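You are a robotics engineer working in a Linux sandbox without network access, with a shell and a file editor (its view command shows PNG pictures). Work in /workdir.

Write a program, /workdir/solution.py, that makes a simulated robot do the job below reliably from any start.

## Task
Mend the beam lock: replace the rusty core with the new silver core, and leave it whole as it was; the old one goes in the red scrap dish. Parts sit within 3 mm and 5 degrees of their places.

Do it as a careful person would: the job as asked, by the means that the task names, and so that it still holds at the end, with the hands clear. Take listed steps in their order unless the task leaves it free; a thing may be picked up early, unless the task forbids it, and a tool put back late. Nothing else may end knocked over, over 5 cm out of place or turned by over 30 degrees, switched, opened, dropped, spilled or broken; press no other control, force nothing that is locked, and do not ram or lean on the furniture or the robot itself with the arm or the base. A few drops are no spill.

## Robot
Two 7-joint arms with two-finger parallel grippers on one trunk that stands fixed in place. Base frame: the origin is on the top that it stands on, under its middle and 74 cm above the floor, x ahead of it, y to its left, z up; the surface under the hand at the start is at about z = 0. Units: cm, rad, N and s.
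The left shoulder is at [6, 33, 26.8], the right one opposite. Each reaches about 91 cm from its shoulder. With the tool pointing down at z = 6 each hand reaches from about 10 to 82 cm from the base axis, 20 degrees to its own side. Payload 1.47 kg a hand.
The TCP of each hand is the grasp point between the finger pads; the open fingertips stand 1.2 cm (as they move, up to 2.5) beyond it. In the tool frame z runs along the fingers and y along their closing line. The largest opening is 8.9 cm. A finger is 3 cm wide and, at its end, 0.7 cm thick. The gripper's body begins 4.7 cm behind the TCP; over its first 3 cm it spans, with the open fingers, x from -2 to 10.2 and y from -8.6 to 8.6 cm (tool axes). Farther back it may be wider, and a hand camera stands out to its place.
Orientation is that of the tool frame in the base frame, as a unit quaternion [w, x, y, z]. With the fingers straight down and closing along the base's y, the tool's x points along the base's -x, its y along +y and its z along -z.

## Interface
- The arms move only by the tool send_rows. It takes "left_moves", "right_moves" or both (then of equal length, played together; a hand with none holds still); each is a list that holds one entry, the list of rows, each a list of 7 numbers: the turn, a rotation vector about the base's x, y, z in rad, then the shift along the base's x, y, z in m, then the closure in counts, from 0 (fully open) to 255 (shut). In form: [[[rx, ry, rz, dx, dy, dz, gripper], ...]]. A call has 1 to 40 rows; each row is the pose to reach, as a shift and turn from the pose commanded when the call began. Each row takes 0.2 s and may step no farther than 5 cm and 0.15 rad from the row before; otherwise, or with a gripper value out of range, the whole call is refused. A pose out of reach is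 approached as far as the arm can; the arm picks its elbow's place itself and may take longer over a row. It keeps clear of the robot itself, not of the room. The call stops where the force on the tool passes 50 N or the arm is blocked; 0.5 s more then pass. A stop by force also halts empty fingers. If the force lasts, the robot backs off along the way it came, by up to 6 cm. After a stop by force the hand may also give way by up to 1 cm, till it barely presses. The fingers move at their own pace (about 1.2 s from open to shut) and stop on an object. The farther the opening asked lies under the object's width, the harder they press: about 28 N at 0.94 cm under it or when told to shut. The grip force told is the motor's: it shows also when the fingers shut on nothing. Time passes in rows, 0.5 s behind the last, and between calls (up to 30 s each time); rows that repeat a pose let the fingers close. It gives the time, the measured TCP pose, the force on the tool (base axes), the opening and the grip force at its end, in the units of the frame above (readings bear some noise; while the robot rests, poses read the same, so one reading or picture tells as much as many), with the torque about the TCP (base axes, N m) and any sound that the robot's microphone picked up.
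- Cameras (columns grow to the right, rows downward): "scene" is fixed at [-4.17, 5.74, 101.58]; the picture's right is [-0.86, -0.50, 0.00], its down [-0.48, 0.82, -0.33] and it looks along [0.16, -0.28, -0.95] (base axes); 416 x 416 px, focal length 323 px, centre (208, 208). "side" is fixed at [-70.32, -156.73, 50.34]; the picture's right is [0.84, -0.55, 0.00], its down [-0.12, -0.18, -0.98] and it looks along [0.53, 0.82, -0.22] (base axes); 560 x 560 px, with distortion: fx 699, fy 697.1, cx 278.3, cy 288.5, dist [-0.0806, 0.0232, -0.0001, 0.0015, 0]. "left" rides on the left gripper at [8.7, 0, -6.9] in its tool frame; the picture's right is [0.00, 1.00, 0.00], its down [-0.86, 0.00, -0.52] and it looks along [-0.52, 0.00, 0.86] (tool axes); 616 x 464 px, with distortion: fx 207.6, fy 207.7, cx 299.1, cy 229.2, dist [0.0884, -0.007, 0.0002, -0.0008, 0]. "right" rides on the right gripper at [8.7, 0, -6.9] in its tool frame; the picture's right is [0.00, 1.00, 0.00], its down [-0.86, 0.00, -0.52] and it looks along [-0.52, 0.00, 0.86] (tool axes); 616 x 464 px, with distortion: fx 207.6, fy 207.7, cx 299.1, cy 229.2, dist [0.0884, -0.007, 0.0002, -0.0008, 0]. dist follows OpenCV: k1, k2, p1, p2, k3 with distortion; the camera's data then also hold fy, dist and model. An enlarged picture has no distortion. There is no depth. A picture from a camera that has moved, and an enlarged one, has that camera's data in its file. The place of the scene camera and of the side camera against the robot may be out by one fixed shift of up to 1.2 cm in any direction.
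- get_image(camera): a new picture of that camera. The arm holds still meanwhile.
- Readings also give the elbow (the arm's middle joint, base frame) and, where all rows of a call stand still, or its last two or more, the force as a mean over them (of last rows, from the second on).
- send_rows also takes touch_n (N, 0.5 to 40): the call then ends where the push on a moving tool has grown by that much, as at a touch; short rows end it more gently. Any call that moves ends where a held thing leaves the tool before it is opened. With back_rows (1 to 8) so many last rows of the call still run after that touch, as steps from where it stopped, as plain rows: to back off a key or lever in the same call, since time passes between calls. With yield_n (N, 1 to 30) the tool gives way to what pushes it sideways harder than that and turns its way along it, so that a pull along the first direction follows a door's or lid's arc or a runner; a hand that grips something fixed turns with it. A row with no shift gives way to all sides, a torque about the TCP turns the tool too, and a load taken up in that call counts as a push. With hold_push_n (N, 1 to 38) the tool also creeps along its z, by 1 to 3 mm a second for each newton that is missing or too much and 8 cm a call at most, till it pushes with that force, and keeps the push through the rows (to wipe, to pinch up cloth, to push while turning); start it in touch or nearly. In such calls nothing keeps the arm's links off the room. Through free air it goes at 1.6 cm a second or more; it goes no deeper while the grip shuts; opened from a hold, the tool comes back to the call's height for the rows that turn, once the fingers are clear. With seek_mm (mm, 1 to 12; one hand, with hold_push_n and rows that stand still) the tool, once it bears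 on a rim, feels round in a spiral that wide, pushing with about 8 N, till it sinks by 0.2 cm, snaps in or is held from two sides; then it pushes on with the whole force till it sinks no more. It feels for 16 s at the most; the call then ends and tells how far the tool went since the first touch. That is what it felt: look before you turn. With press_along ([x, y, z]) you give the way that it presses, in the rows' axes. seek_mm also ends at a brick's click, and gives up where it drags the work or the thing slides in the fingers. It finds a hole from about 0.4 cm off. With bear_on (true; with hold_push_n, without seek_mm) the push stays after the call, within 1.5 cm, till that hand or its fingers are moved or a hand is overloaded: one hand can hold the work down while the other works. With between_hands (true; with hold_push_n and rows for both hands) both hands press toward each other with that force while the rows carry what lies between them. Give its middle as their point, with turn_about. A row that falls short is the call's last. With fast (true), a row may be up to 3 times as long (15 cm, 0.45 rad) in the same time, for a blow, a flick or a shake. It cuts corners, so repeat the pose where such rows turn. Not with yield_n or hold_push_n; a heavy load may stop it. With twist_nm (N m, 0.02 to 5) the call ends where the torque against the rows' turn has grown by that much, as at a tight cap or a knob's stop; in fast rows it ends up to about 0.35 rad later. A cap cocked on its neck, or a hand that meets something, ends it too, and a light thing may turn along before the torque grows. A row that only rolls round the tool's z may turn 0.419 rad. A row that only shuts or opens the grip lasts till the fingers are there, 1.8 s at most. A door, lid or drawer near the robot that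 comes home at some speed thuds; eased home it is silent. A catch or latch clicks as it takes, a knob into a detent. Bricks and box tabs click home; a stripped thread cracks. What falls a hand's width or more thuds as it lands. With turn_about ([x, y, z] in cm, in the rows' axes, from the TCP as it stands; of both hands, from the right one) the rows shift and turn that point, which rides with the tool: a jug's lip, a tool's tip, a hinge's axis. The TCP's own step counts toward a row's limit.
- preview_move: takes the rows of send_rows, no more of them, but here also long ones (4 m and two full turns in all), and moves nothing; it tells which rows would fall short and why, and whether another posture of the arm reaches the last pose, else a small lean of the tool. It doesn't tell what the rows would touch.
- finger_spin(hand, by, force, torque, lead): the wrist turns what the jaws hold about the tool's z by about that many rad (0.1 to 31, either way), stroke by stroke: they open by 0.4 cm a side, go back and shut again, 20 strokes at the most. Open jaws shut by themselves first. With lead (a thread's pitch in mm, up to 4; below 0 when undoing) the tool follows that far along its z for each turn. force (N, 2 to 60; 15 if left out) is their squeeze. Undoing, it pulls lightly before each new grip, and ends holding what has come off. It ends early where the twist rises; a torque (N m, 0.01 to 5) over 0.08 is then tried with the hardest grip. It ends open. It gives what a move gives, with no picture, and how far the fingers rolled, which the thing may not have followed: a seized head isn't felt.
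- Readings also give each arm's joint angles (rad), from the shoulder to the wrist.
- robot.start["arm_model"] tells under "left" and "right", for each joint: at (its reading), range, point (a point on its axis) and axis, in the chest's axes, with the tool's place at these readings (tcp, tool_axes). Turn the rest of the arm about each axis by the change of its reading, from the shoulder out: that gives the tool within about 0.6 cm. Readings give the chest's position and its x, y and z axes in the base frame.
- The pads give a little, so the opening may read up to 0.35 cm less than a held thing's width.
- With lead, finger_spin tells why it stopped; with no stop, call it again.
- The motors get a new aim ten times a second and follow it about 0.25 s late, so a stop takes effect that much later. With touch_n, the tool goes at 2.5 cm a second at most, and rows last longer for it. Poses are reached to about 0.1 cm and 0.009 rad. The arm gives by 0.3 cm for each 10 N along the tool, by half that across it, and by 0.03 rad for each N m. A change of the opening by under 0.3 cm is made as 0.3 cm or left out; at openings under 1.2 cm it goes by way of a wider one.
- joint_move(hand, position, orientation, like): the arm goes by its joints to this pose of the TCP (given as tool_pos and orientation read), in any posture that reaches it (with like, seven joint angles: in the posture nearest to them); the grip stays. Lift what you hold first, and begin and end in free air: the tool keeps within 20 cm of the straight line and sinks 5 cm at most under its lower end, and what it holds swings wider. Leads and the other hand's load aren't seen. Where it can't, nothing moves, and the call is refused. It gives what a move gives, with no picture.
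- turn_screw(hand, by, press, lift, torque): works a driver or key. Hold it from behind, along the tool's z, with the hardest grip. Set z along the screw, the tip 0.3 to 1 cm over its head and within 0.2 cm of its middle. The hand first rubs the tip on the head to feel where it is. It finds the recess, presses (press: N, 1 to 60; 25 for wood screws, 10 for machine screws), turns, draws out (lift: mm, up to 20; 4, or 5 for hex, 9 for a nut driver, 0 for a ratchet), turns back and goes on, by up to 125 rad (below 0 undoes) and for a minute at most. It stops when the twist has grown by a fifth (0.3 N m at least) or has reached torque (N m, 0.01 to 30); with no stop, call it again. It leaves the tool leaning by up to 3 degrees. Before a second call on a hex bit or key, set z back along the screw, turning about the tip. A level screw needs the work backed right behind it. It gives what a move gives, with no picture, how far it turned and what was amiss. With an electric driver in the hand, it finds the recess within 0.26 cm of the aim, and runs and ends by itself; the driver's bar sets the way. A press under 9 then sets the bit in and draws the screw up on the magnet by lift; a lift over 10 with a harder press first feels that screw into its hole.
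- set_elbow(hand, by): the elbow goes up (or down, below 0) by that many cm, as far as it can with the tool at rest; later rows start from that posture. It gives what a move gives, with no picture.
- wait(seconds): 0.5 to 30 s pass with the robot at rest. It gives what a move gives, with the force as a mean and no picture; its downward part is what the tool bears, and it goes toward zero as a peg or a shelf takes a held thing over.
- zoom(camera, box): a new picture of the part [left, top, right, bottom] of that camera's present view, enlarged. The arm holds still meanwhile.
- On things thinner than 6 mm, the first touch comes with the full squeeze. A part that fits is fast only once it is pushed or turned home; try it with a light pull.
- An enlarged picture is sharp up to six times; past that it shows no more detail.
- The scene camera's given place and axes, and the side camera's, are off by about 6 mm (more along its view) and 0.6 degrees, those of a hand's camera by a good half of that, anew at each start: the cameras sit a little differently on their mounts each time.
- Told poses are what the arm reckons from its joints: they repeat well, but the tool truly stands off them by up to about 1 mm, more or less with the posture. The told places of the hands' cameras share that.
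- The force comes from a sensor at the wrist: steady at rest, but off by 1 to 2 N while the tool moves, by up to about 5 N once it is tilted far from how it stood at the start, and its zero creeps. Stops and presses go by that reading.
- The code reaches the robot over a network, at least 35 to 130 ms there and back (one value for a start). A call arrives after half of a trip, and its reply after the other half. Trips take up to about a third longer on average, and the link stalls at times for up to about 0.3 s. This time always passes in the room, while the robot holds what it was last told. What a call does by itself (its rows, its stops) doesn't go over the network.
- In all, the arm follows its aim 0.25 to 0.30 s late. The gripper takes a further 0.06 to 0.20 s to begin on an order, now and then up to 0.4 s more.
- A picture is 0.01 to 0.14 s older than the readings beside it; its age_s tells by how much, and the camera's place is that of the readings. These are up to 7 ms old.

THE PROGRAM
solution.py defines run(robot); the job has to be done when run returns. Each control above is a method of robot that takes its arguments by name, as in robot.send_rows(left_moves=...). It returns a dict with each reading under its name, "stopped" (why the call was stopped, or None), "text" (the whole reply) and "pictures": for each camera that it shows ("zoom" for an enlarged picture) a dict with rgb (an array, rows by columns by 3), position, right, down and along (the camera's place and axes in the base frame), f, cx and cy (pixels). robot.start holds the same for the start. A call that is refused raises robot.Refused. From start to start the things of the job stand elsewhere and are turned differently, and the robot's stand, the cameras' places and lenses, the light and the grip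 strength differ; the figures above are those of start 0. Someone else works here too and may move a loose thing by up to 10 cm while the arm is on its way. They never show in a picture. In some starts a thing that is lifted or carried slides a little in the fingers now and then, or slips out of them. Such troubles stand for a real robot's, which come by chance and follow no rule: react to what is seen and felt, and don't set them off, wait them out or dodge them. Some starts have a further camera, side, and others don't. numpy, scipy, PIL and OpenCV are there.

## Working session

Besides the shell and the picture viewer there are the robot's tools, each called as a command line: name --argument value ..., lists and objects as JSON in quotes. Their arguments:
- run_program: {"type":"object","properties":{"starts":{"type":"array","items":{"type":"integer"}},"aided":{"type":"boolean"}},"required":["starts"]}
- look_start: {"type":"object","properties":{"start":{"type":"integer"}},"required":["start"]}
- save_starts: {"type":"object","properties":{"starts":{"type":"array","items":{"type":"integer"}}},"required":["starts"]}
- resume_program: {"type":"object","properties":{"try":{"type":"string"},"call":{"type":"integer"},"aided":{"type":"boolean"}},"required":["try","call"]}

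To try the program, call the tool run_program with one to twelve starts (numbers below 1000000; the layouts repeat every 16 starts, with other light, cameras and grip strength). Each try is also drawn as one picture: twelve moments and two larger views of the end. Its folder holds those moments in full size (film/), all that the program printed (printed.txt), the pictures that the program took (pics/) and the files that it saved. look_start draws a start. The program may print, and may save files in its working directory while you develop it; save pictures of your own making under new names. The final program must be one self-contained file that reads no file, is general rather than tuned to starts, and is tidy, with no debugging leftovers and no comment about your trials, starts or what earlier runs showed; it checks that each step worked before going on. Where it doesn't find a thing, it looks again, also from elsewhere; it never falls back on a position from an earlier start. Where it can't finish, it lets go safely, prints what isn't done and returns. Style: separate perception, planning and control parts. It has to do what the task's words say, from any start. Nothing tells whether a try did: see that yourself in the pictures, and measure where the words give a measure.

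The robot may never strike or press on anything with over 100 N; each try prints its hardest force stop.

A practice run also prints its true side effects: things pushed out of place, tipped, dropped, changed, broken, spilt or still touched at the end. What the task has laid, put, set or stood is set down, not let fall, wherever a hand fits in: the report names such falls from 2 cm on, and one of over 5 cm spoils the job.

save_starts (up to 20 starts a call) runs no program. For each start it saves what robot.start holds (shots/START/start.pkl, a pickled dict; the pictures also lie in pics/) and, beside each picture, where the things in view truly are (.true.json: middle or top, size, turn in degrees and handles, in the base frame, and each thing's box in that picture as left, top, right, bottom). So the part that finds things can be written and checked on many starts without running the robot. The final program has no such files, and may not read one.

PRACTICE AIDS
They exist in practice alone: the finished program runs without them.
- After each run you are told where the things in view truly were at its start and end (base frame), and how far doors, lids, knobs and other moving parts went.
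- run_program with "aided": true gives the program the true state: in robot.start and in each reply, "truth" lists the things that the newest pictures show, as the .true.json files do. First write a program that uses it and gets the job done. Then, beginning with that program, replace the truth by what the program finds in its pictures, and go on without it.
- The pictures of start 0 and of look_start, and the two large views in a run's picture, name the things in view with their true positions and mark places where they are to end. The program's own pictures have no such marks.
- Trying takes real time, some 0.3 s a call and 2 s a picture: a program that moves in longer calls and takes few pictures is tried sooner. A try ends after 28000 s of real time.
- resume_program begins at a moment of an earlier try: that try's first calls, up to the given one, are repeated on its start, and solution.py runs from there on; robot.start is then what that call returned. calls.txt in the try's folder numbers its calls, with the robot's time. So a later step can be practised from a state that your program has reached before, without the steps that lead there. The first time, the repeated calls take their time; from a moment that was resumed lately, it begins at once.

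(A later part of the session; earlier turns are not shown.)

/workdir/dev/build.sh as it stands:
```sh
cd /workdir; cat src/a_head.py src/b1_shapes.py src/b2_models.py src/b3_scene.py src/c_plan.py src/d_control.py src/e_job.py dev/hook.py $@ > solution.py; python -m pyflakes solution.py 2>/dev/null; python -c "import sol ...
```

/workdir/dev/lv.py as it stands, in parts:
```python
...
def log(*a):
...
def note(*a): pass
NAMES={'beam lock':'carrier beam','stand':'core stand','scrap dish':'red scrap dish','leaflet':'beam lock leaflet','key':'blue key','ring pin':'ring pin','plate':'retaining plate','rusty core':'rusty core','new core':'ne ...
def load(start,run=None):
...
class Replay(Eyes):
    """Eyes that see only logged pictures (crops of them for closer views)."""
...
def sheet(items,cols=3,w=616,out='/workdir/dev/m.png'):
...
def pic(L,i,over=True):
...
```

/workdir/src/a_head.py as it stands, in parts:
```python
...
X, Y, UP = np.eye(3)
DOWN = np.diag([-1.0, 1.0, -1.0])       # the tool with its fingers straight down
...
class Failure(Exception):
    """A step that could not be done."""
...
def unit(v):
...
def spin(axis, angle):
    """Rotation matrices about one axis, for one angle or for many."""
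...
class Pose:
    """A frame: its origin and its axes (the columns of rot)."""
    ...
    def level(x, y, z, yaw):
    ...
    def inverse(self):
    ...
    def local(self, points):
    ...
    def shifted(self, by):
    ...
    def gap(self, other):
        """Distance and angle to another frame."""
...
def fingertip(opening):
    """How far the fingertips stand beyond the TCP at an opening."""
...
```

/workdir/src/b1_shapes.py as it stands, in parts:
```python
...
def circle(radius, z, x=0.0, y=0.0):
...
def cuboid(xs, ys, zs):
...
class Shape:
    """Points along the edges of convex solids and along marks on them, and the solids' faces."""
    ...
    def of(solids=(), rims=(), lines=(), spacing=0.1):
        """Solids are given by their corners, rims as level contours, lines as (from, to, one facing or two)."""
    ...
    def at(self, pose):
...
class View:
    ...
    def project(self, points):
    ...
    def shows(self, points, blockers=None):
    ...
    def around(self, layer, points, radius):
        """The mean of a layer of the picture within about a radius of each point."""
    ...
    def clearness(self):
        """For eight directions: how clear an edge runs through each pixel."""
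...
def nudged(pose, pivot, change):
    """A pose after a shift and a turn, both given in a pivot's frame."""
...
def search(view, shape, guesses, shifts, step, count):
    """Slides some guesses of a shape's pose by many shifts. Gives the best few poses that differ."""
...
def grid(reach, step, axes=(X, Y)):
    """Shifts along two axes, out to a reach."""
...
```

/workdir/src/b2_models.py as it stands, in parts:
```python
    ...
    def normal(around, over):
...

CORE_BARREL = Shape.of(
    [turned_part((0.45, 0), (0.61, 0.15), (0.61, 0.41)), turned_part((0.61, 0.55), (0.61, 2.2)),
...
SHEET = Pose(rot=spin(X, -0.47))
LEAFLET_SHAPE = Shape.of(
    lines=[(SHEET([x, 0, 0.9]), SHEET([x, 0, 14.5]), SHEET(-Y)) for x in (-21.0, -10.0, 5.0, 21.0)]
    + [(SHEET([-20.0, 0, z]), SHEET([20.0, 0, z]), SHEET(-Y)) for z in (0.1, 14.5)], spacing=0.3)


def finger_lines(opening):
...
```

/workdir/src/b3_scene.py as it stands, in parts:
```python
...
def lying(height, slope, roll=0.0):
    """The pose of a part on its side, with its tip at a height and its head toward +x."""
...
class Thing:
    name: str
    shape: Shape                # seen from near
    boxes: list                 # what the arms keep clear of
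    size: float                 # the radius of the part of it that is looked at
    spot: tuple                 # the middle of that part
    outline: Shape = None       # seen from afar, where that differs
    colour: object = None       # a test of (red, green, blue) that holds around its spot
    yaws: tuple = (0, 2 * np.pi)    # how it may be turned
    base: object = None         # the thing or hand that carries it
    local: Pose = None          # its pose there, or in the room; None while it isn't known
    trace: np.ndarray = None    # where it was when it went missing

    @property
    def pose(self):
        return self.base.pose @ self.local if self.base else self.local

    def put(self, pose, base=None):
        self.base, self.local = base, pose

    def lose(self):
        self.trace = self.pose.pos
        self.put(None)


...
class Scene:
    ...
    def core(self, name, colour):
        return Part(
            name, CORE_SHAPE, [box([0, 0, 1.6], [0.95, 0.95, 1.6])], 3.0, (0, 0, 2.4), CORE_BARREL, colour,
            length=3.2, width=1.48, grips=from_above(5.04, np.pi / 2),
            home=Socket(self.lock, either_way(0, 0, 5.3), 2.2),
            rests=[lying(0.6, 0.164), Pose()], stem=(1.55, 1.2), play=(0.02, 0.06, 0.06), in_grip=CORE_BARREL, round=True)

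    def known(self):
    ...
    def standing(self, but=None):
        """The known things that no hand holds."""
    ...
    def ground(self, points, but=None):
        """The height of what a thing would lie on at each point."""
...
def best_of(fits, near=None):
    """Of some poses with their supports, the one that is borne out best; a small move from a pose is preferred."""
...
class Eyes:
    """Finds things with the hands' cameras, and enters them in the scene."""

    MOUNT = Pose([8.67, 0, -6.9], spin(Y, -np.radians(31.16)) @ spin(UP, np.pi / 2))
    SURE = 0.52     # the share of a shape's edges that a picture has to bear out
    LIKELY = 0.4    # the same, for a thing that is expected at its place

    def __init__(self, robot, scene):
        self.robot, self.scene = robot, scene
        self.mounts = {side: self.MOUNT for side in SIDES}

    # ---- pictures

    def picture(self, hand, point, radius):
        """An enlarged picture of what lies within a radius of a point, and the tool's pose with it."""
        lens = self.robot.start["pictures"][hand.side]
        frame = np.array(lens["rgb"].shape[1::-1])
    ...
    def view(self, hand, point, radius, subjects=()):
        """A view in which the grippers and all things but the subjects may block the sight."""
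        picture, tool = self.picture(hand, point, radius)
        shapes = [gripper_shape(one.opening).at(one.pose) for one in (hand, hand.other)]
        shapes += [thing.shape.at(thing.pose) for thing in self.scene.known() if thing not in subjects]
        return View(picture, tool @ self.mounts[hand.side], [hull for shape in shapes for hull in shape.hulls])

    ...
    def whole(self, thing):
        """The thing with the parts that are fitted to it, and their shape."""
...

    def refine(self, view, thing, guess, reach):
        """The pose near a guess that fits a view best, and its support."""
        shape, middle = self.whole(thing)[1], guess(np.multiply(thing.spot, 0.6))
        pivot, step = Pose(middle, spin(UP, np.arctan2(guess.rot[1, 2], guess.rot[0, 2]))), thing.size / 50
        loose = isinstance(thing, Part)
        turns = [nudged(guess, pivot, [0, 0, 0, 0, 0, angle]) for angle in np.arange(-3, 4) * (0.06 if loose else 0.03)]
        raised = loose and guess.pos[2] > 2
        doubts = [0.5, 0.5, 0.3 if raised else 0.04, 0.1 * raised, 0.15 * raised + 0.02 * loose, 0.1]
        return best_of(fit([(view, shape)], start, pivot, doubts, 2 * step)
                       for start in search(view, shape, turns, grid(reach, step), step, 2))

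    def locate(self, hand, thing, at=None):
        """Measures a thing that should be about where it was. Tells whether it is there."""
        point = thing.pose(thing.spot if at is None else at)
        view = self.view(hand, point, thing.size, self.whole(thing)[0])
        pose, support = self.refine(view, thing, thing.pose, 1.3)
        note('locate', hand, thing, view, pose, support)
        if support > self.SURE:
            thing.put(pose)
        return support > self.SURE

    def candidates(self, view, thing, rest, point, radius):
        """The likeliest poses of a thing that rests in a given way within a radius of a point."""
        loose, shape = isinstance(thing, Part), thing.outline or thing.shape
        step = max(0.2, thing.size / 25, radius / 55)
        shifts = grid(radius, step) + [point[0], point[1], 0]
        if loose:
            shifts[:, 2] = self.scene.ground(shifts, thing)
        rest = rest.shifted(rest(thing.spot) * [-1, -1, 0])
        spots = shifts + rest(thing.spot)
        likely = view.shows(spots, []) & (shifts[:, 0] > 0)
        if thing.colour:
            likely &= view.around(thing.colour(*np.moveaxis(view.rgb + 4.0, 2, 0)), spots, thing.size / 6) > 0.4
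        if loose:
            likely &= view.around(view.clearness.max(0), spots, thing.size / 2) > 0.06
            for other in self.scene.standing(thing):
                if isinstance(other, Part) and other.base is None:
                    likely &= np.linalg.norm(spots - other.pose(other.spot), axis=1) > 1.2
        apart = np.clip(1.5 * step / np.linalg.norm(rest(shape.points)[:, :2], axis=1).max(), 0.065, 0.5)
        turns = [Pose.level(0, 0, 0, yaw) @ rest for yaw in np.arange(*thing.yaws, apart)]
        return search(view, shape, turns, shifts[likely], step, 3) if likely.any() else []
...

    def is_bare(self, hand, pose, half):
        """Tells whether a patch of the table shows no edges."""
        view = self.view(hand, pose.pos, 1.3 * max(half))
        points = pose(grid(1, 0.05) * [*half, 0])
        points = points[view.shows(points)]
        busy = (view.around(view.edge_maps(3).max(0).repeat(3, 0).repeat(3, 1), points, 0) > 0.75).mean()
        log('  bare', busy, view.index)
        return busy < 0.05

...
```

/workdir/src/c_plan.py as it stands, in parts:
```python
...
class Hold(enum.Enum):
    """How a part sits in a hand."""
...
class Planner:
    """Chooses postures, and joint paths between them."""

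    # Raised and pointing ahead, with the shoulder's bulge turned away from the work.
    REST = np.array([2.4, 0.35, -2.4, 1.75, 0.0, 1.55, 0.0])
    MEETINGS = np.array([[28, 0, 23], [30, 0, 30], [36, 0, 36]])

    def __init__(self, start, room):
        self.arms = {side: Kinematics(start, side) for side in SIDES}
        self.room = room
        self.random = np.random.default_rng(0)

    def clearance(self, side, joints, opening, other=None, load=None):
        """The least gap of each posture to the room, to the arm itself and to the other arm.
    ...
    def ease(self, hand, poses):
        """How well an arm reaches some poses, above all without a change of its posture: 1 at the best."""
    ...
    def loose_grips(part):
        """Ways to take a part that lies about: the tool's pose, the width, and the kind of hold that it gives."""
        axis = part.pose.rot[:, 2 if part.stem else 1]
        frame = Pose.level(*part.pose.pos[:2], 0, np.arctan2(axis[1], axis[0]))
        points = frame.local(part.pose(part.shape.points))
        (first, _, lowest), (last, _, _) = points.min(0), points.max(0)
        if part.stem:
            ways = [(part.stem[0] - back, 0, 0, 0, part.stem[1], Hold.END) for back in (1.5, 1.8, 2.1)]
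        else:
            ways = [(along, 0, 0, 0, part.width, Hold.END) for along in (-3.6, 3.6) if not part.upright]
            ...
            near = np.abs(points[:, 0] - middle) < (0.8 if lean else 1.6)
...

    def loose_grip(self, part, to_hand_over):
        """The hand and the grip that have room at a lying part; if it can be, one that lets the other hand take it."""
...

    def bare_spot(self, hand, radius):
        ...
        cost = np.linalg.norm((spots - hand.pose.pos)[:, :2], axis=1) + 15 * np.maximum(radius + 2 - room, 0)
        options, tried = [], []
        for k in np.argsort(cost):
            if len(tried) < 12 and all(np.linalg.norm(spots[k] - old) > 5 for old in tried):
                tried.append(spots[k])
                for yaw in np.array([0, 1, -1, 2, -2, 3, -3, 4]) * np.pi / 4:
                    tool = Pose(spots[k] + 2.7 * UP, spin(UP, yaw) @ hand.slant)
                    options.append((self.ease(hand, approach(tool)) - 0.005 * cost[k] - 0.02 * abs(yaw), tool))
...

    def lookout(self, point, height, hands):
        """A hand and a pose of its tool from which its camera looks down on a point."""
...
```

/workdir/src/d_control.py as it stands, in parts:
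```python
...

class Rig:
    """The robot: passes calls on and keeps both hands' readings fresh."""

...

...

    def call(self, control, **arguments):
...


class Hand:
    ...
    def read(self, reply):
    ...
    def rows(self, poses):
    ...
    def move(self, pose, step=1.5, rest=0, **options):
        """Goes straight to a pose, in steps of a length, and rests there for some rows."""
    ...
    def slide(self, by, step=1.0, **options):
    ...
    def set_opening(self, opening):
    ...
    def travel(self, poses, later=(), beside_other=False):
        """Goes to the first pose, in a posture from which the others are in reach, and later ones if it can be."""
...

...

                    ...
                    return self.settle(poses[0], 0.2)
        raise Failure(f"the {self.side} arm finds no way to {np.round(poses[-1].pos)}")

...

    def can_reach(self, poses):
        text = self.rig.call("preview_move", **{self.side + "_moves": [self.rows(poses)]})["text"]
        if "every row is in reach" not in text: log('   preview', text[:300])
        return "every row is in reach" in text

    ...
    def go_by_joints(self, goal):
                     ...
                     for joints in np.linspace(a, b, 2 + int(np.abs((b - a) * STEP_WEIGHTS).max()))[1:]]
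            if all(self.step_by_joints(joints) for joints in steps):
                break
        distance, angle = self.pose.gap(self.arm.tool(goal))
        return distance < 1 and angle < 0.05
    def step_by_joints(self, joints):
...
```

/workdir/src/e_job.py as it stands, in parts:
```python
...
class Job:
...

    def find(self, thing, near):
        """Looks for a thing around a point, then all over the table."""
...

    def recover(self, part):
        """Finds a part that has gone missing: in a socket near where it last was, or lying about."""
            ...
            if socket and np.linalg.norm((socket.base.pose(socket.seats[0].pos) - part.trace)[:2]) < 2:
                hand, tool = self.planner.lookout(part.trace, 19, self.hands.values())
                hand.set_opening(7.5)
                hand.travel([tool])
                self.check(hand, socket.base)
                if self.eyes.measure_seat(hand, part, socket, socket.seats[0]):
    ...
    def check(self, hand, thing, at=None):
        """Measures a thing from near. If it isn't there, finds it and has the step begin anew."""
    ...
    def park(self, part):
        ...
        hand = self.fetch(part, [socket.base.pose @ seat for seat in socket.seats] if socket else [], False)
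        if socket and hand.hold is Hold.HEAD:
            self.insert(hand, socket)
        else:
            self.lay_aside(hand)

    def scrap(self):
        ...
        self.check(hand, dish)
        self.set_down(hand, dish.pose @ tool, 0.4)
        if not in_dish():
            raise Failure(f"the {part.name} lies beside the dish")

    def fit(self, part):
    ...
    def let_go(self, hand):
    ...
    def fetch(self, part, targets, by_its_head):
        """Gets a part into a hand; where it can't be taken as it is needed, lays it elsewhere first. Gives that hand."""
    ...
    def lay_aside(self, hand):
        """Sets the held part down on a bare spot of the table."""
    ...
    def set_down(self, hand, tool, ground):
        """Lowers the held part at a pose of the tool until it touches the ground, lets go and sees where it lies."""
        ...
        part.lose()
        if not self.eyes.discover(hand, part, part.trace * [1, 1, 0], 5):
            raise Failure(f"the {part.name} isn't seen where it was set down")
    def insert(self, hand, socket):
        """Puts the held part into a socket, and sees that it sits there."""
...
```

```bash
cd /workdir; sh dev/build.sh; f=$(ls -d runs/*_start15 | tail -1)/log.txt; grep -m3 '|' $f; grep '|' $f | sed -E 's/\| .*(every row is in reach|another posture[^.;]*|no posture[^.;]*|lean[^.;]*).*/| \1/' | cut -c1-120
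```

```text
left 15 33 0 6.4 -1.0 | left hand would fall short: row 1 (row 1: the arm would meet the robot's body; short by 10.3 cm and 0.035 rad; no clear posture reaches the last pose from here)
left 15 33 0.5 6.4 -1.0 | left hand would fall short: row 1 (row 1: joint 4 at its end (1 is at the shoulder); short by 7.7 cm and 0.367 rad; no clear posture reaches the last pose from here)
left 15 33 1 6.4 -0.13 | left hand would fall short: row 1 (row 1: joint 2, 7 at its end (1 is at the shoulder); short by 15.4 cm and 1.326 rad; no clear posture reaches the last pose from here)
left 15 33 0 6.4 -1.0 | left hand would fall short: row 1 (row 1: the arm would meet the robot's body; short by 10.3 cm 
left 15 33 0.5 6.4 -1.0 | left hand would fall short: row 1 (row 1: joint 4 at its end (1 is at the shoulder); short by 
left 15 33 1 6.4 -0.13 | left hand would fall short: row 1 (row 1: joint 2, 7 at its end (1 is at the shoulder); short b
left 15 33 1.5 6.4 -1.0 | left hand would fall short: row 1 (row 1: joint 2, 4, 7 at its end (1 is at the shoulder); sho
left 17 33 0 6.4 -1.0 | left hand would fall short: row 1 (row 1: the arm would meet the robot's body; short by 9.3 cm a
left 17 33 0.5 6.4 0.14 | left hand would fall short: row 1 (row 1: joint 2, 4 at its end (1 is at the shoulder); short 
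left 17 33 1 6.4 0.18 | left hand would fall short: row 1 (row 1: joint 2, 7 at its end (1 is at the shoulder); short by
left 17 33 1.5 6.4 0.14 | left hand would fall short: row 1 (row 1: joint 2, 7 at its end (1 is at the shoulder); short 
left 18.5 33 0 6.4 -1.0 | left hand would fall short: row 1 (row 1: the arm would meet the robot's body; short by 8.4 cm
left 18.5 33 0.5 6.4 0.43 | left hand would fall short: row 1 (row 1: joint 2, 4 at its end (1 is at the shoulder); shor
left 18.5 33 1 6.4 0.43 | left hand would fall short: row 1 (row 1: joint 2, 7 at its end (1 is at the shoulder); short 
left 18.5 33 1.5 6.4 0.44 | left hand would fall short: row 1 (row 1: joint 2, 7 at its end (1 is at the shoulder); shor
left 20 33 0 6.4 -1.0 | left hand would fall short: row 1 (row 1: the arm would meet the robot's body; short by 7.2 cm a
left 20 33 0.5 6.4 0.64 | another posture of the arm reaches the last pose)
left 20 33 1 6.4 0.64 | another posture of the arm reaches the last pose)
left 20 33 1.5 6.4 0.63 | another posture of the arm reaches the last pose)
left 16 27 0 6.4 -1.0 | left hand would fall short: row 1 (row 1: joint 2, 4 at its end (1 is at the shoulder); short by
left 16 27 0.5 6.4 0.3 | another posture of the arm reaches the last pose)
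left 16 27 1 6.4 0.3 | another posture of the arm reaches the last pose)
left 16 27 1.5 6.4 0.02 | left hand would fall short: row 1 (row 1: joint 4, 7 at its end (1 is at the shoulder); short 
left 16 39 0 6.4 -1.0 | left hand would fall short: row 1 (row 1: the arm would meet the robot's body; short by 15.3 cm 
left 16 39 0.5 6.4 0.31 | left hand would fall short: row 1 (row 1: the arm would meet the robot's body; short by 8.4 cm
left 16 39 1 6.4 0.29 | left hand would fall short: row 1 (row 1: joint 2, 7 at its end (1 is at the shoulder); short by
left 16 39 1.5 6.4 0.31 | left hand would fall short: row 1 (row 1: joint 2, 7 at its end (1 is at the shoulder); short 
left 12 22 0 6.4 0.44 | another posture of the arm reaches the last pose)
left 12 22 0.5 6.4 0.44 | another posture of the arm reaches the last pose)
left 12 22 1 6.4 0.45 | another posture of the arm reaches the last pose)
left 12 22 1.5 6.4 -1.0 | left hand would fall short: row 1 (row 1: the arm would meet the robot's body; short by 8.5 cm
left 12 44 0 6.4 0.21 | another posture of the arm reaches the last pose)
left 12 44 0.5 6.4 -1.0 | left hand would fall short: row 1 (row 1: the arm would meet the robot's body; short by 16.1 c
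left 12 44 1 6.4 0.44 | another posture of the arm reaches the last pose)
left 12 44 1.5 6.4 0.43 | another posture of the arm reaches the last pose)
right 15 33 0 6.4 -1.0 | right hand would fall short: row 1 (row 1: the arm would meet the robot's body; short by 7.8 cm
right 15 33 0.5 6.4 -1.0 | right hand would fall short: row 1 (row 1: the arm would meet the robot's body; short by 6.5 
right 15 33 1 6.4 -1.0 | right hand would fall short: row 1 (row 1: the arm would meet the robot's body; short by 7.1 cm
right 15 33 1.5 6.4 -1.0 | right hand would fall short: row 1 (row 1: the arm would meet the other arm; short by 11.4 cm
right 17 33 0 6.4 -1.0 | right hand would fall short: row 1 (row 1: the arm would meet the robot's body; short by 7.2 cm
right 17 33 0.5 6.4 0.1 | right hand would fall short: row 1 (row 1: the arm would meet the robot's body; short by 4.1 c
right 17 33 1 6.4 0.1 | right hand would fall short: row 1 (row 1: the arm would meet the robot's body; short by 3.6 cm 
right 17 33 1.5 6.4 0.1 | right hand would fall short: row 1 (row 1: the arm would meet the robot's body; short by 4.2 c
right 18.5 33 0 6.4 -1.0 | right hand would fall short: row 1 (row 1: the arm would meet the robot's body; short by 6.2 
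right 18.5 33 0.5 6.4 0.32 | right hand would fall short: row 1 (row 1: the arm would meet the robot's body; short by 1.
right 18.5 33 1 6.4 0.4 | right hand would fall short: row 1 (row 1: the arm would meet the robot's body; short by 1.7 c
right 18.5 33 1.5 6.4 0.4 | right hand would fall short: row 1 (row 1: the arm would meet the robot's body; short by 1.0
right 20 33 0 6.4 -1.0 | right hand would fall short: row 1 (row 1: the arm would meet the robot's body; short by 5.4 cm
right 20 33 0.5 6.4 0.6 | every row is in reach
right 20 33 1 6.4 0.69 | every row is in reach
right 20 33 1.5 6.4 0.69 | every row is in reach
right 16 27 0 6.4 -1.0 | right hand would fall short: row 1 (row 1: the arm would meet the robot's body; short by 0.4 cm
right 16 27 0.5 6.4 0.13 | every row is in reach
right 16 27 1 6.4 0.13 | every row is in reach
right 16 27 1.5 6.4 0.02 | right hand would fall short: row 1 (row 1: the arm would meet the robot's body; short by 4.5 
right 16 39 0 6.4 -1.0 | right hand would fall short: row 1 (row 1: the arm would meet the other arm; short by 13.7 cm a
right 16 39 0.5 6.4 -1.0 | right hand would fall short: row 1 (row 1: the arm would meet the robot's body; short by 10.3
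right 16 39 1 6.4 -1.0 | right hand would fall short: row 1 (row 1: the arm would meet the other arm; short by 7.5 cm an
right 16 39 1.5 6.4 -1.0 | right hand would fall short: row 1 (row 1: the arm would meet the robot's body; short by 9.5 
right 12 22 0 6.4 0.3 | every row is in reach
right 12 22 0.5 6.4 0.3 | every row is in reach
right 12 22 1 6.4 0.3 | every row is in reach
right 12 22 1.5 6.4 -1.0 | right hand would fall short: row 1 (row 1: the arm would meet the robot's body; short by 5.1 
right 12 44 0 6.4 -1.0 | right hand would fall short: row 1 (row 1: the arm would meet the other arm; short by 19.8 cm a
right 12 44 0.5 6.4 -1.0 | right hand would fall short: row 1 (row 1: the arm would meet the other arm; short by 18.0 cm
right 12 44 1 6.4 -1.0 | right hand would fall short: row 1 (row 1: the arm would meet the other arm; short by 18.8 cm a
right 12 44 1.5 6.4 -1.0 | right hand would fall short: row 1 (row 1: the arm would meet the other arm; short by 25.6 cm
```

```bash
cd /workdir; ls shots | head -30 | tr '\n' ' '; ls runs/024_start191/pics | head -5; cd dev; python - <<'E'
from lv import *
L=load(191,24)
items=[pic(L,i,False) for i in (8,9,10,16,13,33)]
sheet(items,3,616)
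E
```

```text
0 1 10 11 12 13 14 15 2 3 4 5 6 7 8 9 000_left.json
000_left.png
000_right.json
000_right.png
000_scene.json
```

View /workdir/dev/m.png

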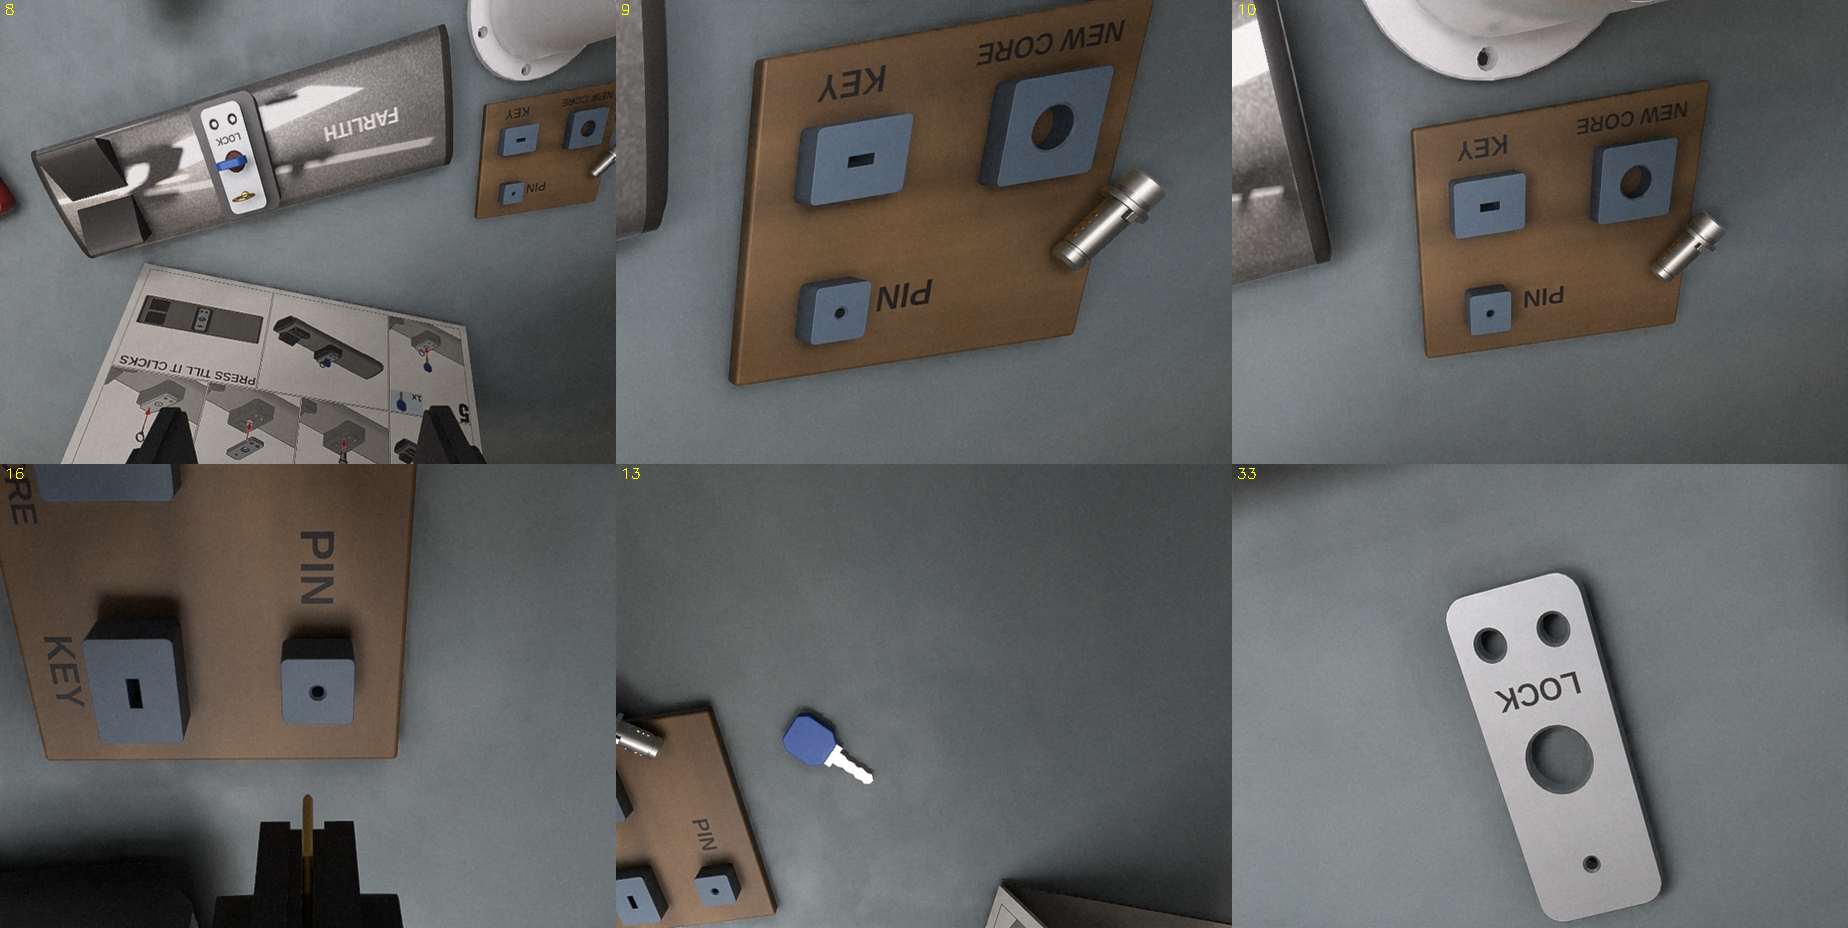

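```bash
cd /workdir; cp -r src src_024; python - <<'E'
p='src/b2_models.py'; s=open(p).read()
s=s.replace('''CORE_BARREL = Shape.of(''','''PLATE_LETTERS = grid(1, 0.1) * [1.1, 0.25, 0] + [0, -1.6, 0.8]      # where its upper side bears a word

CORE_BARREL = Shape.of(''',1)
s=s.replace('''    + [(SHEET([-20.0, 0, z]), SHEET([20.0, 0, z]), SHEET(-Y)) for z in (0.1, 14.5)], spacing=0.3)
''','''    + [(SHEET([-20.0, 0, z]), SHEET([20.0, 0, z]), SHEET(-Y)) for z in (0.1, 14.5)], spacing=0.3)
LEAFLET_SHAPE.hulls += Shape.of([SHEET(cuboid((-21, 21), (0.1, 0.5), (0, 30)))]).hulls
''')
open(p,'w').write(s)

p='src/b3_scene.py'; s=open(p).read()
s=s.replace('''    @property
    def upright(self):
        return self.pose.rot[2, 2] > 0.9
''','''    @property
    def upright(self):
        return self.base is not None or self.pose.rot[2, 2] > 0.99

    @property
    def upside_down(self):
        return self.pose.rot[2, 2] < -0.97
''')
s=s.replace("rests=[lying(0.6, 0.164), Pose()]","rests=[lying(0.6, 0.164), Pose(), Pose([0, 0, 3.2], DOWN)]")
s=s.replace('''    SURE = 0.52     # the share of a shape's edges that a picture has to bear out
    LIKELY = 0.4    # the same, for a thing that is expected at its place
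''','''    SURE = 0.52     # the share of a shape's edges that a picture has to bear out
    LIKELY = 0.4    # the same, for a thing that is expected at its place
    CERTAIN = 0.63  # the same, for a small part that may be anywhere
    LEANS = [spin(axis, angle) for axis in (X, Y) for angle in (-0.55, 0.55)]
''')
s=s.replace('''        shapes += [thing.shape.at(thing.pose) for thing in self.scene.known() if thing not in subjects]
''','''        shapes += [shape.at(thing.pose) for thing in self.scene.known() if thing not in subjects
                   for shape in (thing.shape, thing.outline) if shape]
''')
a=s.index('    def refine('); b=s.index('    def is_bare')
s=s[:a]+'''    def refine(self, view, thing, guess, reach):
        """The pose near a guess, at its height and lean, that fits a view best, and its support."""
        shape, middle = self.whole(thing)[1], guess(np.multiply(thing.spot, 0.6))
        pivot, step = Pose(middle, spin(UP, np.arctan2(guess.rot[1, 2], guess.rot[0, 2]))), thing.size / 50
        loose = isinstance(thing, Part)
        turns = [nudged(guess, pivot, [0, 0, 0, 0, 0, angle]) for angle in np.arange(-3, 4) * (0.06 if loose else 0.03)]
        raised = loose and not self.on_table(thing, guess)
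        doubts = [0.5, 0.5, 0.15 if raised else 0.04, 0.05 * raised, 0.05 * raised + 0.02 * loose, 0.1]
        return best_of(fit([(view, shape)], start, pivot, doubts, 2 * step)
                       for start in search(view, shape, turns, grid(reach, step), step, 2))

    @staticmethod
    def on_table(part, pose):
        """Whether a part at a pose rests on the bare table."""
        return any(np.abs(rest.rot[2, 2]) - 0.07 < np.abs(pose.rot[2, 2]) < np.abs(rest.rot[2, 2]) + 0.07
                   and abs(rest([0, 0, part.length / 2])[2] - pose([0, 0, part.length / 2])[2]) < 0.2
                   and (part.stem or np.abs(pose.rot[2, 2]) > 0.995) for rest in part.rests)

    def right_side(self, views, thing, pose):
        """The plate's outline is the same from both sides: its pose, turned over if its word isn't where it should be."""
        if thing is not self.scene.plate:
            return pose
        turned = Pose([0, 0, thing.length], DOWN)
        pose = pose if pose.rot[2, 2] > 0 else pose @ turned
        letters = pose(PLATE_LETTERS)
        busy = max(view.around(view.clearness.max(0) > 0.7, letters, 0)[view.shows(letters)].sum() / len(letters)
                   for view in views)
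        log('   letters', busy)
        return pose if busy > 0.1 else pose @ turned

    def locate(self, hand, thing, at=None):
        """Measures a thing that should be about where it was. Tells whether it is there."""
        point = thing.pose(thing.spot if at is None else at)
        view = self.view(hand, point, thing.size, self.whole(thing)[0])
        pose, support = self.refine(view, thing, thing.pose, 1.3)
        note('locate', hand, thing, view, pose, support)
        enough = self.LIKELY if isinstance(thing, Part) and pose and pose.gap(thing.pose)[0] < 0.5 else self.SURE
        if support > enough:
            thing.put(pose)
        return support > enough

    def candidates(self, view, thing, rest, lean, point, radius):
        """The likeliest poses of a thing that rests in a given way, level or leaning, within a radius of a point."""
        loose, shape = isinstance(thing, Part), thing.outline or thing.shape
        step = max(0.2, thing.size / 25, radius / 55)
        shifts = grid(radius, step) + [point[0], point[1], 0]
        if lean is not None:
            rest = Pose(rot=lean) @ rest
            rest = rest.shifted(-rest(shape.points)[:, 2].min() * UP)
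            near = [self.scene.ground(shifts + aside, thing) for aside in circle(0.6 * thing.size, 0)[::3]]
            shifts[:, 2] = np.min(near, 0)
            shifts = shifts[np.ptp(near, axis=0) > 0.8]
        elif loose:
            shifts[:, 2] = self.scene.ground(shifts, thing)
        if not len(shifts):
            return []
        rest = rest.shifted(rest(thing.spot) * [-1, -1, 0])
        spots = shifts + rest(thing.spot)
        leaflet = self.scene.leaflet
        likely = view.shows(spots, leaflet.shape.at(leaflet.pose).hulls if loose else []) & (shifts[:, 0] > 0)
        if thing.colour:
            likely &= view.around(thing.colour(*np.moveaxis(view.rgb + 4.0, 2, 0)), spots, thing.size / 6) > 0.4
        if loose:
            likely &= view.around(view.clearness.max(0), spots, thing.size / 2) > 0.06
            for other in self.scene.standing(thing):
                if isinstance(other, Part) and other.base is None:
                    likely &= np.linalg.norm(spots - other.pose(other.spot), axis=1) > 1.2
        apart = np.clip(1.5 * step / np.linalg.norm(rest(shape.points)[:, :2], axis=1).max(), 0.065, 0.5)
        turns = [Pose.level(0, 0, 0, yaw) @ rest for yaw in np.arange(*thing.yaws, apart)]
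        return search(view, shape, turns, shifts[likely], step, 3) if likely.any() else []

    def suspects(self, hand, thing, point, radius):
        """Where a thing, turned any way, may be within a radius of a point: poses with supports, the best first."""
        subjects, shape = self.whole(thing)
        view = self.view(hand, point, 1.2 * radius + thing.size / 2, subjects)
        ways = [(Pose(), None)]
        if isinstance(thing, Part):
            ways = [(rest, None) for rest in thing.rests] + [(thing.rests[0], lean) for lean in self.LEANS]
        fits, closer = [], []
        for rest, lean in ways:
            if best_of(fits)[1] > self.CERTAIN + 0.05:
                break
            for guess in self.candidates(view, thing, rest, lean, point, radius):
                spot = guess(thing.spot)
                close = next((close for close in closer if np.linalg.norm(close.project(spot) - close.size / 2) < 90), None)
                if close is None:
                    if best_of(fits)[1] > self.CERTAIN + 0.05:
                        break
                    close = self.view(hand, spot, 1.4 * thing.size, subjects)
                    closer.append(close)
                for half_turn in (0, np.pi) if thing in (self.scene.lock, self.scene.plate) else (0,):
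                    pose, support = self.refine(close, thing, guess.turned(UP, half_turn), max(0.6, thing.size / 8))
                    if support > self.LIKELY - 0.1:
                        seen = close.shows(pose(shape.points[::5])).mean()
                        fits.append((self.right_side([close], thing, pose), support * min(1, seen / 0.7)))
                        note(f'discover {guess.score:.2f} {"" if lean is None else "lean"}', hand, thing, close, *fits[-1])
        return sorted(fits, key=lambda entry: -entry[1])

    def discover(self, hand, thing, point, radius):
        """Looks for a thing that stands on the table within a radius of a point. Tells whether it is there."""
        pose, support = best_of(self.suspects(hand, thing, point, radius))
        if support > self.SURE:
            thing.put(pose)
        return support > self.SURE

    def resolve(self, hand, views, part, guesses):
        """Finds the height and lean of a part from two views, near some guesses. Tells whether both bear it out."""
        shape, middle, fits = part.outline or part.shape, [0, 0, part.length / 2], []
        turns = [Pose(guess(middle), spin(UP, yaw) @ spin(X, about_x) @ spin(Y, about_y) @ guess.rot) @ Pose(middle).inverse()
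                 for guess in guesses for yaw in (-0.24, -0.12, 0, 0.12, 0.24)
                 for about_x, about_y in itertools.product((-0.6, -0.3, 0, 0.3, 0.6), repeat=2)]
        for first, second in (views, views[::-1]):
            for start in search(first, shape, turns, grid(1.5, 0.12), 0.12, 4):
                start = fit([(first, shape)], start, Pose(start(middle)), [0.3, 0.3, 0.3, 0.1, 0.1, 0.1], 0.2)[0]
                along = np.outer(np.arange(-30, 31) * 0.1, unit(start(middle) - first.camera.pos))
                for start in search(second, shape, [start], along, 0.1, 1):
                    for reach in (0.4, 0.15):
                        start, support = fit([(view, shape) for view in views], start, Pose(start(middle)),
                                             [0.5, 0.5, 0.5, 0.2, 0.2, 0.2], reach)
                    fits.append((start, support))
        pose, support = best_of(fits)
        for view in views: note('resolve', hand, part, view, pose, support)
        if support > self.SURE:
            part.put(self.right_side(views, part, pose))
        return support > self.SURE

'''+s[b:]
open(p,'w').write(s)

p='src/e_job.py'; s=open(p).read()
a=s.index('    def find(self'); b=s.index('    def recover')
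s=s[:a]+'''    def look_down(self, point, height):
        """Takes a camera over a point; one on a hand that holds something is used as it is. Gives that hand."""
        hand, tool = self.planner.lookout(point, height, [hand for hand in self.hands.values() if hand.part]
                                          or self.hands.values())
        if not hand.part:
            hand.set_opening(7.5)
        hand.travel([tool])
        return hand

    def find(self, thing, near):
        """Looks for a thing around a point, then all over the table."""
        middle = self.scene.lock.pose.pos[1]
        elsewhere = sorted((np.array([x, middle + aside, 0]) for x in (22, 42) for aside in (0, -24, 24, -46, 46)),
                           key=lambda point: np.linalg.norm(point - near))
        for point, height, radius in [(near, 26, 12), (near, 35, 17)] + [(point, 35, 17) for point in elsewhere]:
            if self.sight(self.look_down(point, height), thing, point, radius):
                return
        raise Failure(f"the {thing.name} isn't seen")

    def sight(self, hand, thing, point, radius):
        """Looks for a thing within a radius of a point, and from near at what may be it. Tells whether it is there."""
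        if not isinstance(thing, Part):
            return self.eyes.discover(hand, thing, point * [1, 1, 0], radius)
        suspects = self.eyes.suspects(hand, thing, point * [1, 1, 0], radius)
        if suspects and suspects[0][1] > Eyes.CERTAIN and self.eyes.on_table(thing, suspects[0][0]):
            thing.put(suspects[0][0])
            return True
        for _ in range(2):
            if not suspects or suspects[0][1] < Eyes.LIKELY:
                break
            spot = suspects[0][0](thing.spot)
            here = [pose for pose, _ in suspects if np.linalg.norm((pose(thing.spot) - spot)[:2]) < 3]
            if self.examine(thing, here[:3]):
                return True
            suspects = [entry for entry in suspects if entry[0] not in here]
        return False

    def examine(self, part, guesses):
        """Looks from two sides at a place where a part may lie. Tells whether it does."""
        middle = guesses[0]([0, 0, part.length / 2])
        hand = self.look_down(middle, max(middle[2] + 13, 17))
        views = [self.eyes.view(hand, middle, 1.5 * part.size, [part])]
        hand.travel([max((hand.aim.turned(UP, turn) for turn in (-1.5, 1.5)), key=lambda tool: self.planner.ease(hand, [tool]))])
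        views.append(self.eyes.view(hand, middle, 1.5 * part.size, [part]))
        return self.eyes.resolve(hand, views, part, guesses)

'''+s[b:]
s=s.replace('''                hand, tool = self.planner.lookout(part.trace, 19, self.hands.values())
                hand.set_opening(7.5)
                hand.travel([tool])
''','''                hand = self.look_down(part.trace, 19)
''')
s=s.replace('''        if not self.eyes.discover(hand, part, part.trace * [1, 1, 0], 5):''','''        if not self.sight(hand, part, part.trace, 5):''')
s=s.replace('''        self.set_down(hand, dish.pose @ tool, 0.4)
''','''        self.set_down(hand, dish.pose @ tool, 0.4)
        self.check(self.look_down(dish.pose.pos, 19), dish)
''')
s=s.replace('''        if socket and hand.hold is Hold.HEAD:
            self.insert(hand, socket)
        else:
            self.lay_aside(hand)
''','''        if socket and hand.hold is Hold.HEAD:
            with contextlib.suppress(NoWay):
                return self.insert(hand, socket)
        self.let_go(hand)
''')
open(p,'w').write(s)

p='src/d_control.py'; s=open(p).read()
s=s.replace('''class Rig:''','''class NoWay(Failure):
    """An arm can't get to a pose."""


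class Rig:''')
s=s.replace('''        tried = []
        for joints, worth in zip(postures, worths):
''','''        tried = []
        if len(postures) and worths[0] < 0.65 and "no clear posture" in self.preview(poses):
            log('   no posture', worths[0])
            postures = []
        for joints, worth in zip(postures, worths):
''')
s=s.replace('''        raise Failure(f"the {self.side} arm finds no way''','''        raise NoWay(f"the {self.side} arm finds no way''')
s=s.replace('''    def can_reach(self, poses):
        text = self.rig.call("preview_move", **{self.side + "_moves": [self.rows(poses)]})["text"]
''','''    def preview(self, poses):
        return self.rig.call("preview_move", **{self.side + "_moves": [self.rows(poses)]})["text"]

    def can_reach(self, poses):
        text = self.preview(poses)
''')
s=s.replace('''            if all(self.step_by_joints(joints) for joints in steps):
                break
''','''            before = self.joints
            if all(self.step_by_joints(joints) for joints in steps) or np.abs(self.joints - before).max() < 0.05:
                break
''')
open(p,'w').write(s)

p='src/c_plan.py'; s=open(p).read()
s=s.replace("MEETINGS = np.array([[28, 0, 23], [30, 0, 30], [36, 0, 36]])","MEETINGS = np.array([[28, 0, 15], [28, 0, 22], [30, 0, 30], [36, 0, 36]])")
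a=s.index('        axis = part.pose.rot[:, 2 if part.stem else 1]'); b=s.index('    def loose_grip(')
s=s[:a]+'''        if part.round and part.upside_down:
            for yaw in np.arange(8) * np.pi / 4:
                place = part.pose([0, 0, part.stem[0] - 0.2 - fingertip(part.stem[1])])
                yield Pose(place, spin(UP, yaw) @ DOWN), part.stem[1], Hold.END
            return
        axis = part.pose.rot[:, 2 if part.stem else 1]
        frame = Pose.level(*part.pose.pos[:2], 0, np.arctan2(axis[1], axis[0]))
        points = frame.local(part.pose(part.shape.points))
        first, last = points[:, 0].min(), points[:, 0].max()
        ways = [(middle, 0, 0, lean, None, Hold.BODY)
                for middle, lean in itertools.product(np.arange(first + 0.4, last + 0.7, 0.6), (0, -0.45, 0.45))]
        ways += [((first + last) / 2, aside, np.pi / 2, 0, last - first, Hold.BODY) for aside in (0, -1.1, 1.1)]
        if part.stem and abs(axis[2]) < 0.3:
            ways += [(part.stem[0] - back, 0, 0, 0, part.stem[1], Hold.END) for back in (1.5, 1.8, 2.1)]
        elif part.upside_down:
            ways += [(along, 0, 0, 0, part.width, Hold.END) for along in (-3.6, 3.6)]
        for (along, aside, turn, lean, width, hold), half_turn, higher in itertools.product(ways, (0, np.pi), (0, 0.25)):
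            between = points if turn else points[np.abs(points[:, 0] - along) < (0.8 if lean else 1.6)]
            (_, left, low), (_, right, high) = between.min(0), between.max(0)
            if higher < high - low - 0.3 or not higher:
                if width is None:
                    aside, width = (left + right) / 2, right - left
                tip = Pose([along, aside, low + 0.1 + higher], spin(UP, turn + half_turn) @ DOWN).turned(Y, lean)
                yield frame @ tip @ Pose([1.3 * np.sign(lean), 0, -fingertip(width)]), width, hold

'''+s[b:]
open(p,'w').write(s)
E
cat > dev/drop.py <<'E'

# drops parts on purpose and looks for them; they are left where they lie
def steps(self):
    sc=self.scene; rng=np.random.default_rng(int(abs(self.rig.robot.start['pictures']['left']['f'])*1000)+int(self.rig.robot.start['pictures']['scene']['rgb'].sum()))
    def touch():
        hand=self.look_down(sc.lock.pose([-10,0,0]),15); hand.set_opening(0); self.check(hand,sc.lock)
        for y in (-5,-4,-3,-2,-1,0,1,2,3,4,5):
            tool=Pose(sc.lock.pose([-10,y,8.5]),spin(UP,sc.lock.pose.yaw)@DOWN); tool=min((tool,tool.turned(UP,np.pi)),key=lambda t:t.gap(hand.aim)[1])
            hand.travel([tool]) if y==-5 else hand.move(tool); hand.move(tool.shifted(-4*UP),0.1,touch_n=3)
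            log('  BEAM',y,hand.pose.pos[2]-fingertip(0)); hand.move(tool)
    def drop(part):
        def go():
            try:
                hand=self.fetch(part,[],False); src=hand.pose.pos
                dst=(sc.dish if part is sc.old_core else sc.lock if part is sc.new_core else sc.stand).pose.pos
                u=rng.choice([0,0,rng.random(),rng.random(),1]) if part is not sc.old_core else rng.random()*.6
                p=src+u*(dst-src)+rng.normal(0,1.2,3); p[2]=max(src[2],16)+rng.random()*3; p[0]=max(p[0],21)
                hand.travel([Pose(p,hand.aim.rot)])
                hand.part=None; part.lose(); hand.closure=150 if part is not sc.plate else 60
                hand.slide(np.r_[rng.normal(0,2,2),0],0.5); hand.slide(4*UP)
                log('DROP',part.name,p); self.recover(part)
                t=TRUTH[NAMES[part.name]]; log('RESULT',part.name,'base',part.base and part.base.name,'err',part.pose([0,0,part.length/2])-t['centre'],'tilt',np.degrees(np.arccos(part.pose.rot[2,2])),t['tilt'],'z',t['centre'][2])
            except Failure as e:
                t=TRUTH.get(NAMES[part.name]); log('RESULT',part.name,'FAIL',e,t)
        return go
    return [('survey',self.survey)]+([('touch',touch)] if TOUCH else [])+[(p.name,drop(p)) for p in (sc.key,sc.pin,sc.plate,sc.old_core,sc.new_core)]
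Job.steps=steps
TOUCH=True
E
sh dev/build.sh dev/drop.py; cd dev; python - <<'E'
from lv import *
# offline smoke test on the lying key / plate of start 191
import lv
lv.note=lambda tag,hand,thing,view,pose,support: print(tag,thing.name,round(support,2),pose([0,0,thing.length/2]))
lv.log=print
L=load(191,24)
for i,name in ((13,'key'),(22,'plate'),(39,'new core')):
    e=Replay(L,i); t0=time.time(); s=e.suspects(e.hand,e.by[name],L[i]['point'],(L[i]['radius']-e.by[name].size/2)/1.2); print(name,time.time()-t0,s and e.on_table(e.by[name],s[0][0]))
E
```

```text
discover 0.83  key 0.73 [29.16 42.07  0.3 ]
discover 0.61  key 0.74 [29.16 42.08  0.3 ]
discover 0.60  key 0.4 [29.28 42.26  0.31]
key 1.2055442333221436 True
   letters 0.60544217
discover 0.91  plate 0.86 [28.   23.97  0.45]
   letters 0.0
discover 0.91  plate 0.72 [28.   23.97  0.44]
   letters 0.0
discover 0.75  plate 0.72 [28.   23.97  0.44]
   letters 0.60770977
discover 0.75  plate 0.86 [28.   23.97  0.45]
   letters 0.60544217
discover 0.57  plate 0.86 [28.   23.97  0.45]
   letters 0.0
discover 0.57  plate 0.72 [28.   23.97  0.44]
plate 1.9359774589538574 True
discover 0.72  new core 0.44 [16.09 17.18  5.61]
discover 0.72  new core 0.45 [16.04 17.8   5.7 ]
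discover 0.69  new core 0.29 [25.32 24.44  0.86]
discover 0.81  new core 0.36 [28.02 24.84  1.59]
discover 0.80  new core 0.47 [22.46 35.19  3.91]
discover 0.75  new core 0.36 [18.39 26.03  1.6 ]
discover 0.75  new core 0.48 [22.47 35.01  3.89]
discover 0.68  new core 0.18 [18.62 25.57  1.59]
discover 0.67 lean new core 0.15 [18.08 24.9   0.86]
discover 0.66 lean new core 0.4 [22.22 35.08  1.8 ]
discover 0.67 lean new core 0.44 [22.39 35.07  1.79]
discover 0.64 lean new core 0.45 [21.82 36.11  1.8 ]
discover 0.73 lean new core 0.45 [22.22 35.85  2.34]
discover 0.69 lean new core 0.13 [18.15 25.07  1.42]
discover 0.66 lean new core 0.12 [18.74 24.84  1.33]
discover 0.72 lean new core 0.45 [22.25 34.88  2.27]
discover 0.67 lean new core 0.34 [22.25 34.62  2.17]
new core 6.883115530014038 False
```

```bash
cd /workdir; tail -3 solution.py; grep -c 'def resolve' solution.py
```

```text
    return [('survey',self.survey)]+([('touch',touch)] if TOUCH else [])+[(p.name,drop(p)) for p in (sc.key,sc.pin,sc.plate,sc.old_core,sc.new_core)]
Job.steps=steps
TOUCH=True
1
```

run_program --starts '[194,197]' --aided true

```text
start 194: the program ran to its end; ended at 380 s after 257 calls; force stops 1, the hardest at 50 N; side effects: none; picture: runs/026_start194/film.png
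truly, at the start (base frame, cm): carrier beam middle [21.2, -21.9, 4.2], turned -89.0 degrees; new silver core middle [20.0, 16.1, 0.8], turned 22.0 degrees; retaining plate middle [21.2, -21.9, 8.1], turned -89.0 degrees; ring pin middle [24.0, -21.8, 8.5], turned -89.0 degrees; blue key middle [21.2, -21.9, 8.8], turned -89.0 degrees; scrap dish top [18.3, -55.3, 0.4], turned -96.0 degrees; beam lock leaflet middle [44.5, -24.3, 13.3], turned -94.0 degrees; red scrap dish middle [18.3, -55.3, 1.5], turned -96.0 degrees; core stand middle [18.6, 7.4, 1.2], turned -81.0 degrees
truly, at the end (base frame, cm): carrier beam middle [21.2, -21.8, 4.2], turned -89.0 degrees; new silver core middle [20.5, 19.5, 0.9], turned -9.0 degrees; retaining plate middle [21.1, 8.8, 1.8], turned -87.0 degrees; ring pin middle [21.4, -16.8, 5.4], turned -171.0 degrees; blue key middle [37.5, 7.5, 0.3], turned 90.0 degrees; rusty core middle [21.4, -28.1, 6.7], turned -89.0 degrees; scrap dish top [18.3, -55.3, 0.4], turned -96.0 degrees; core stand middle [18.6, 7.4, 1.2], turned -81.0 degrees
The new core is in the lock, the lock is whole again, and the rusty core is in the scrap dish.
 cpu 54

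start 197: the program ran to its end; ended at 435 s after 305 calls; force stops 0; side effects: none; picture: runs/026_start197/film.png
truly, at the start (base frame, cm): carrier beam middle [20.7, 15.1, 4.2], turned -97.0 degrees; new silver core middle [24.1, 49.7, 0.8], turned 11.0 degrees; retaining plate middle [20.7, 15.1, 8.1], turned -97.0 degrees; ring pin middle [23.5, 14.7, 8.5], turned -97.0 degrees; blue key middle [20.7, 15.1, 8.8], turned -97.0 degrees; rusty core middle [20.7, 15.1, 6.9], turned -97.0 degrees; scrap dish top [21.5, -17.4, 0.4], turned -59.0 degrees; beam lock leaflet middle [44.9, 20.6, 13.3], turned -91.0 degrees; core stand middle [17.6, 49.3, 1.2], turned -95.0 degrees; red scrap dish middle [21.5, -17.4, 1.5], turned -59.0 degrees
truly, at the end (base frame, cm): carrier beam middle [20.7, 15.1, 4.2], turned -97.0 degrees; new silver core middle [24.1, 49.7, 0.8], turned 11.0 degrees; retaining plate middle [20.7, 15.1, 8.2], turned -97.0 degrees; ring pin middle [21.1, 8.9, 5.4], turned -66.0 degrees; blue key middle [5.7, 4.3, 1.2], turned -103.0 degrees; rusty core middle [20.7, 15.1, 6.9], turned -97.0 degrees; scrap dish top [21.5, -17.4, 0.4], turned -59.0 degrees; core stand middle [17.6, 49.3, 1.2], turned -95.0 degrees; beam lock leaflet middle [44.9, 20.6, 13.3], turned -91.0 degrees; green t-shirt middle [31.3, -44.7, 4.1], its own corners (two of the hem, then the upper outer ends) [[44.4, -44.8, 0.3], [29.7, -47.1, 0.2], [41.0, -34.2, 0.1], [39.8, -51.4, 0.1]], the middle of its top edge [18.3, -42.1, 0.8], 13% lying open
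The new core is in the lock, the lock is whole again, and the rusty core is in the scrap dish.
 cpu 69
```

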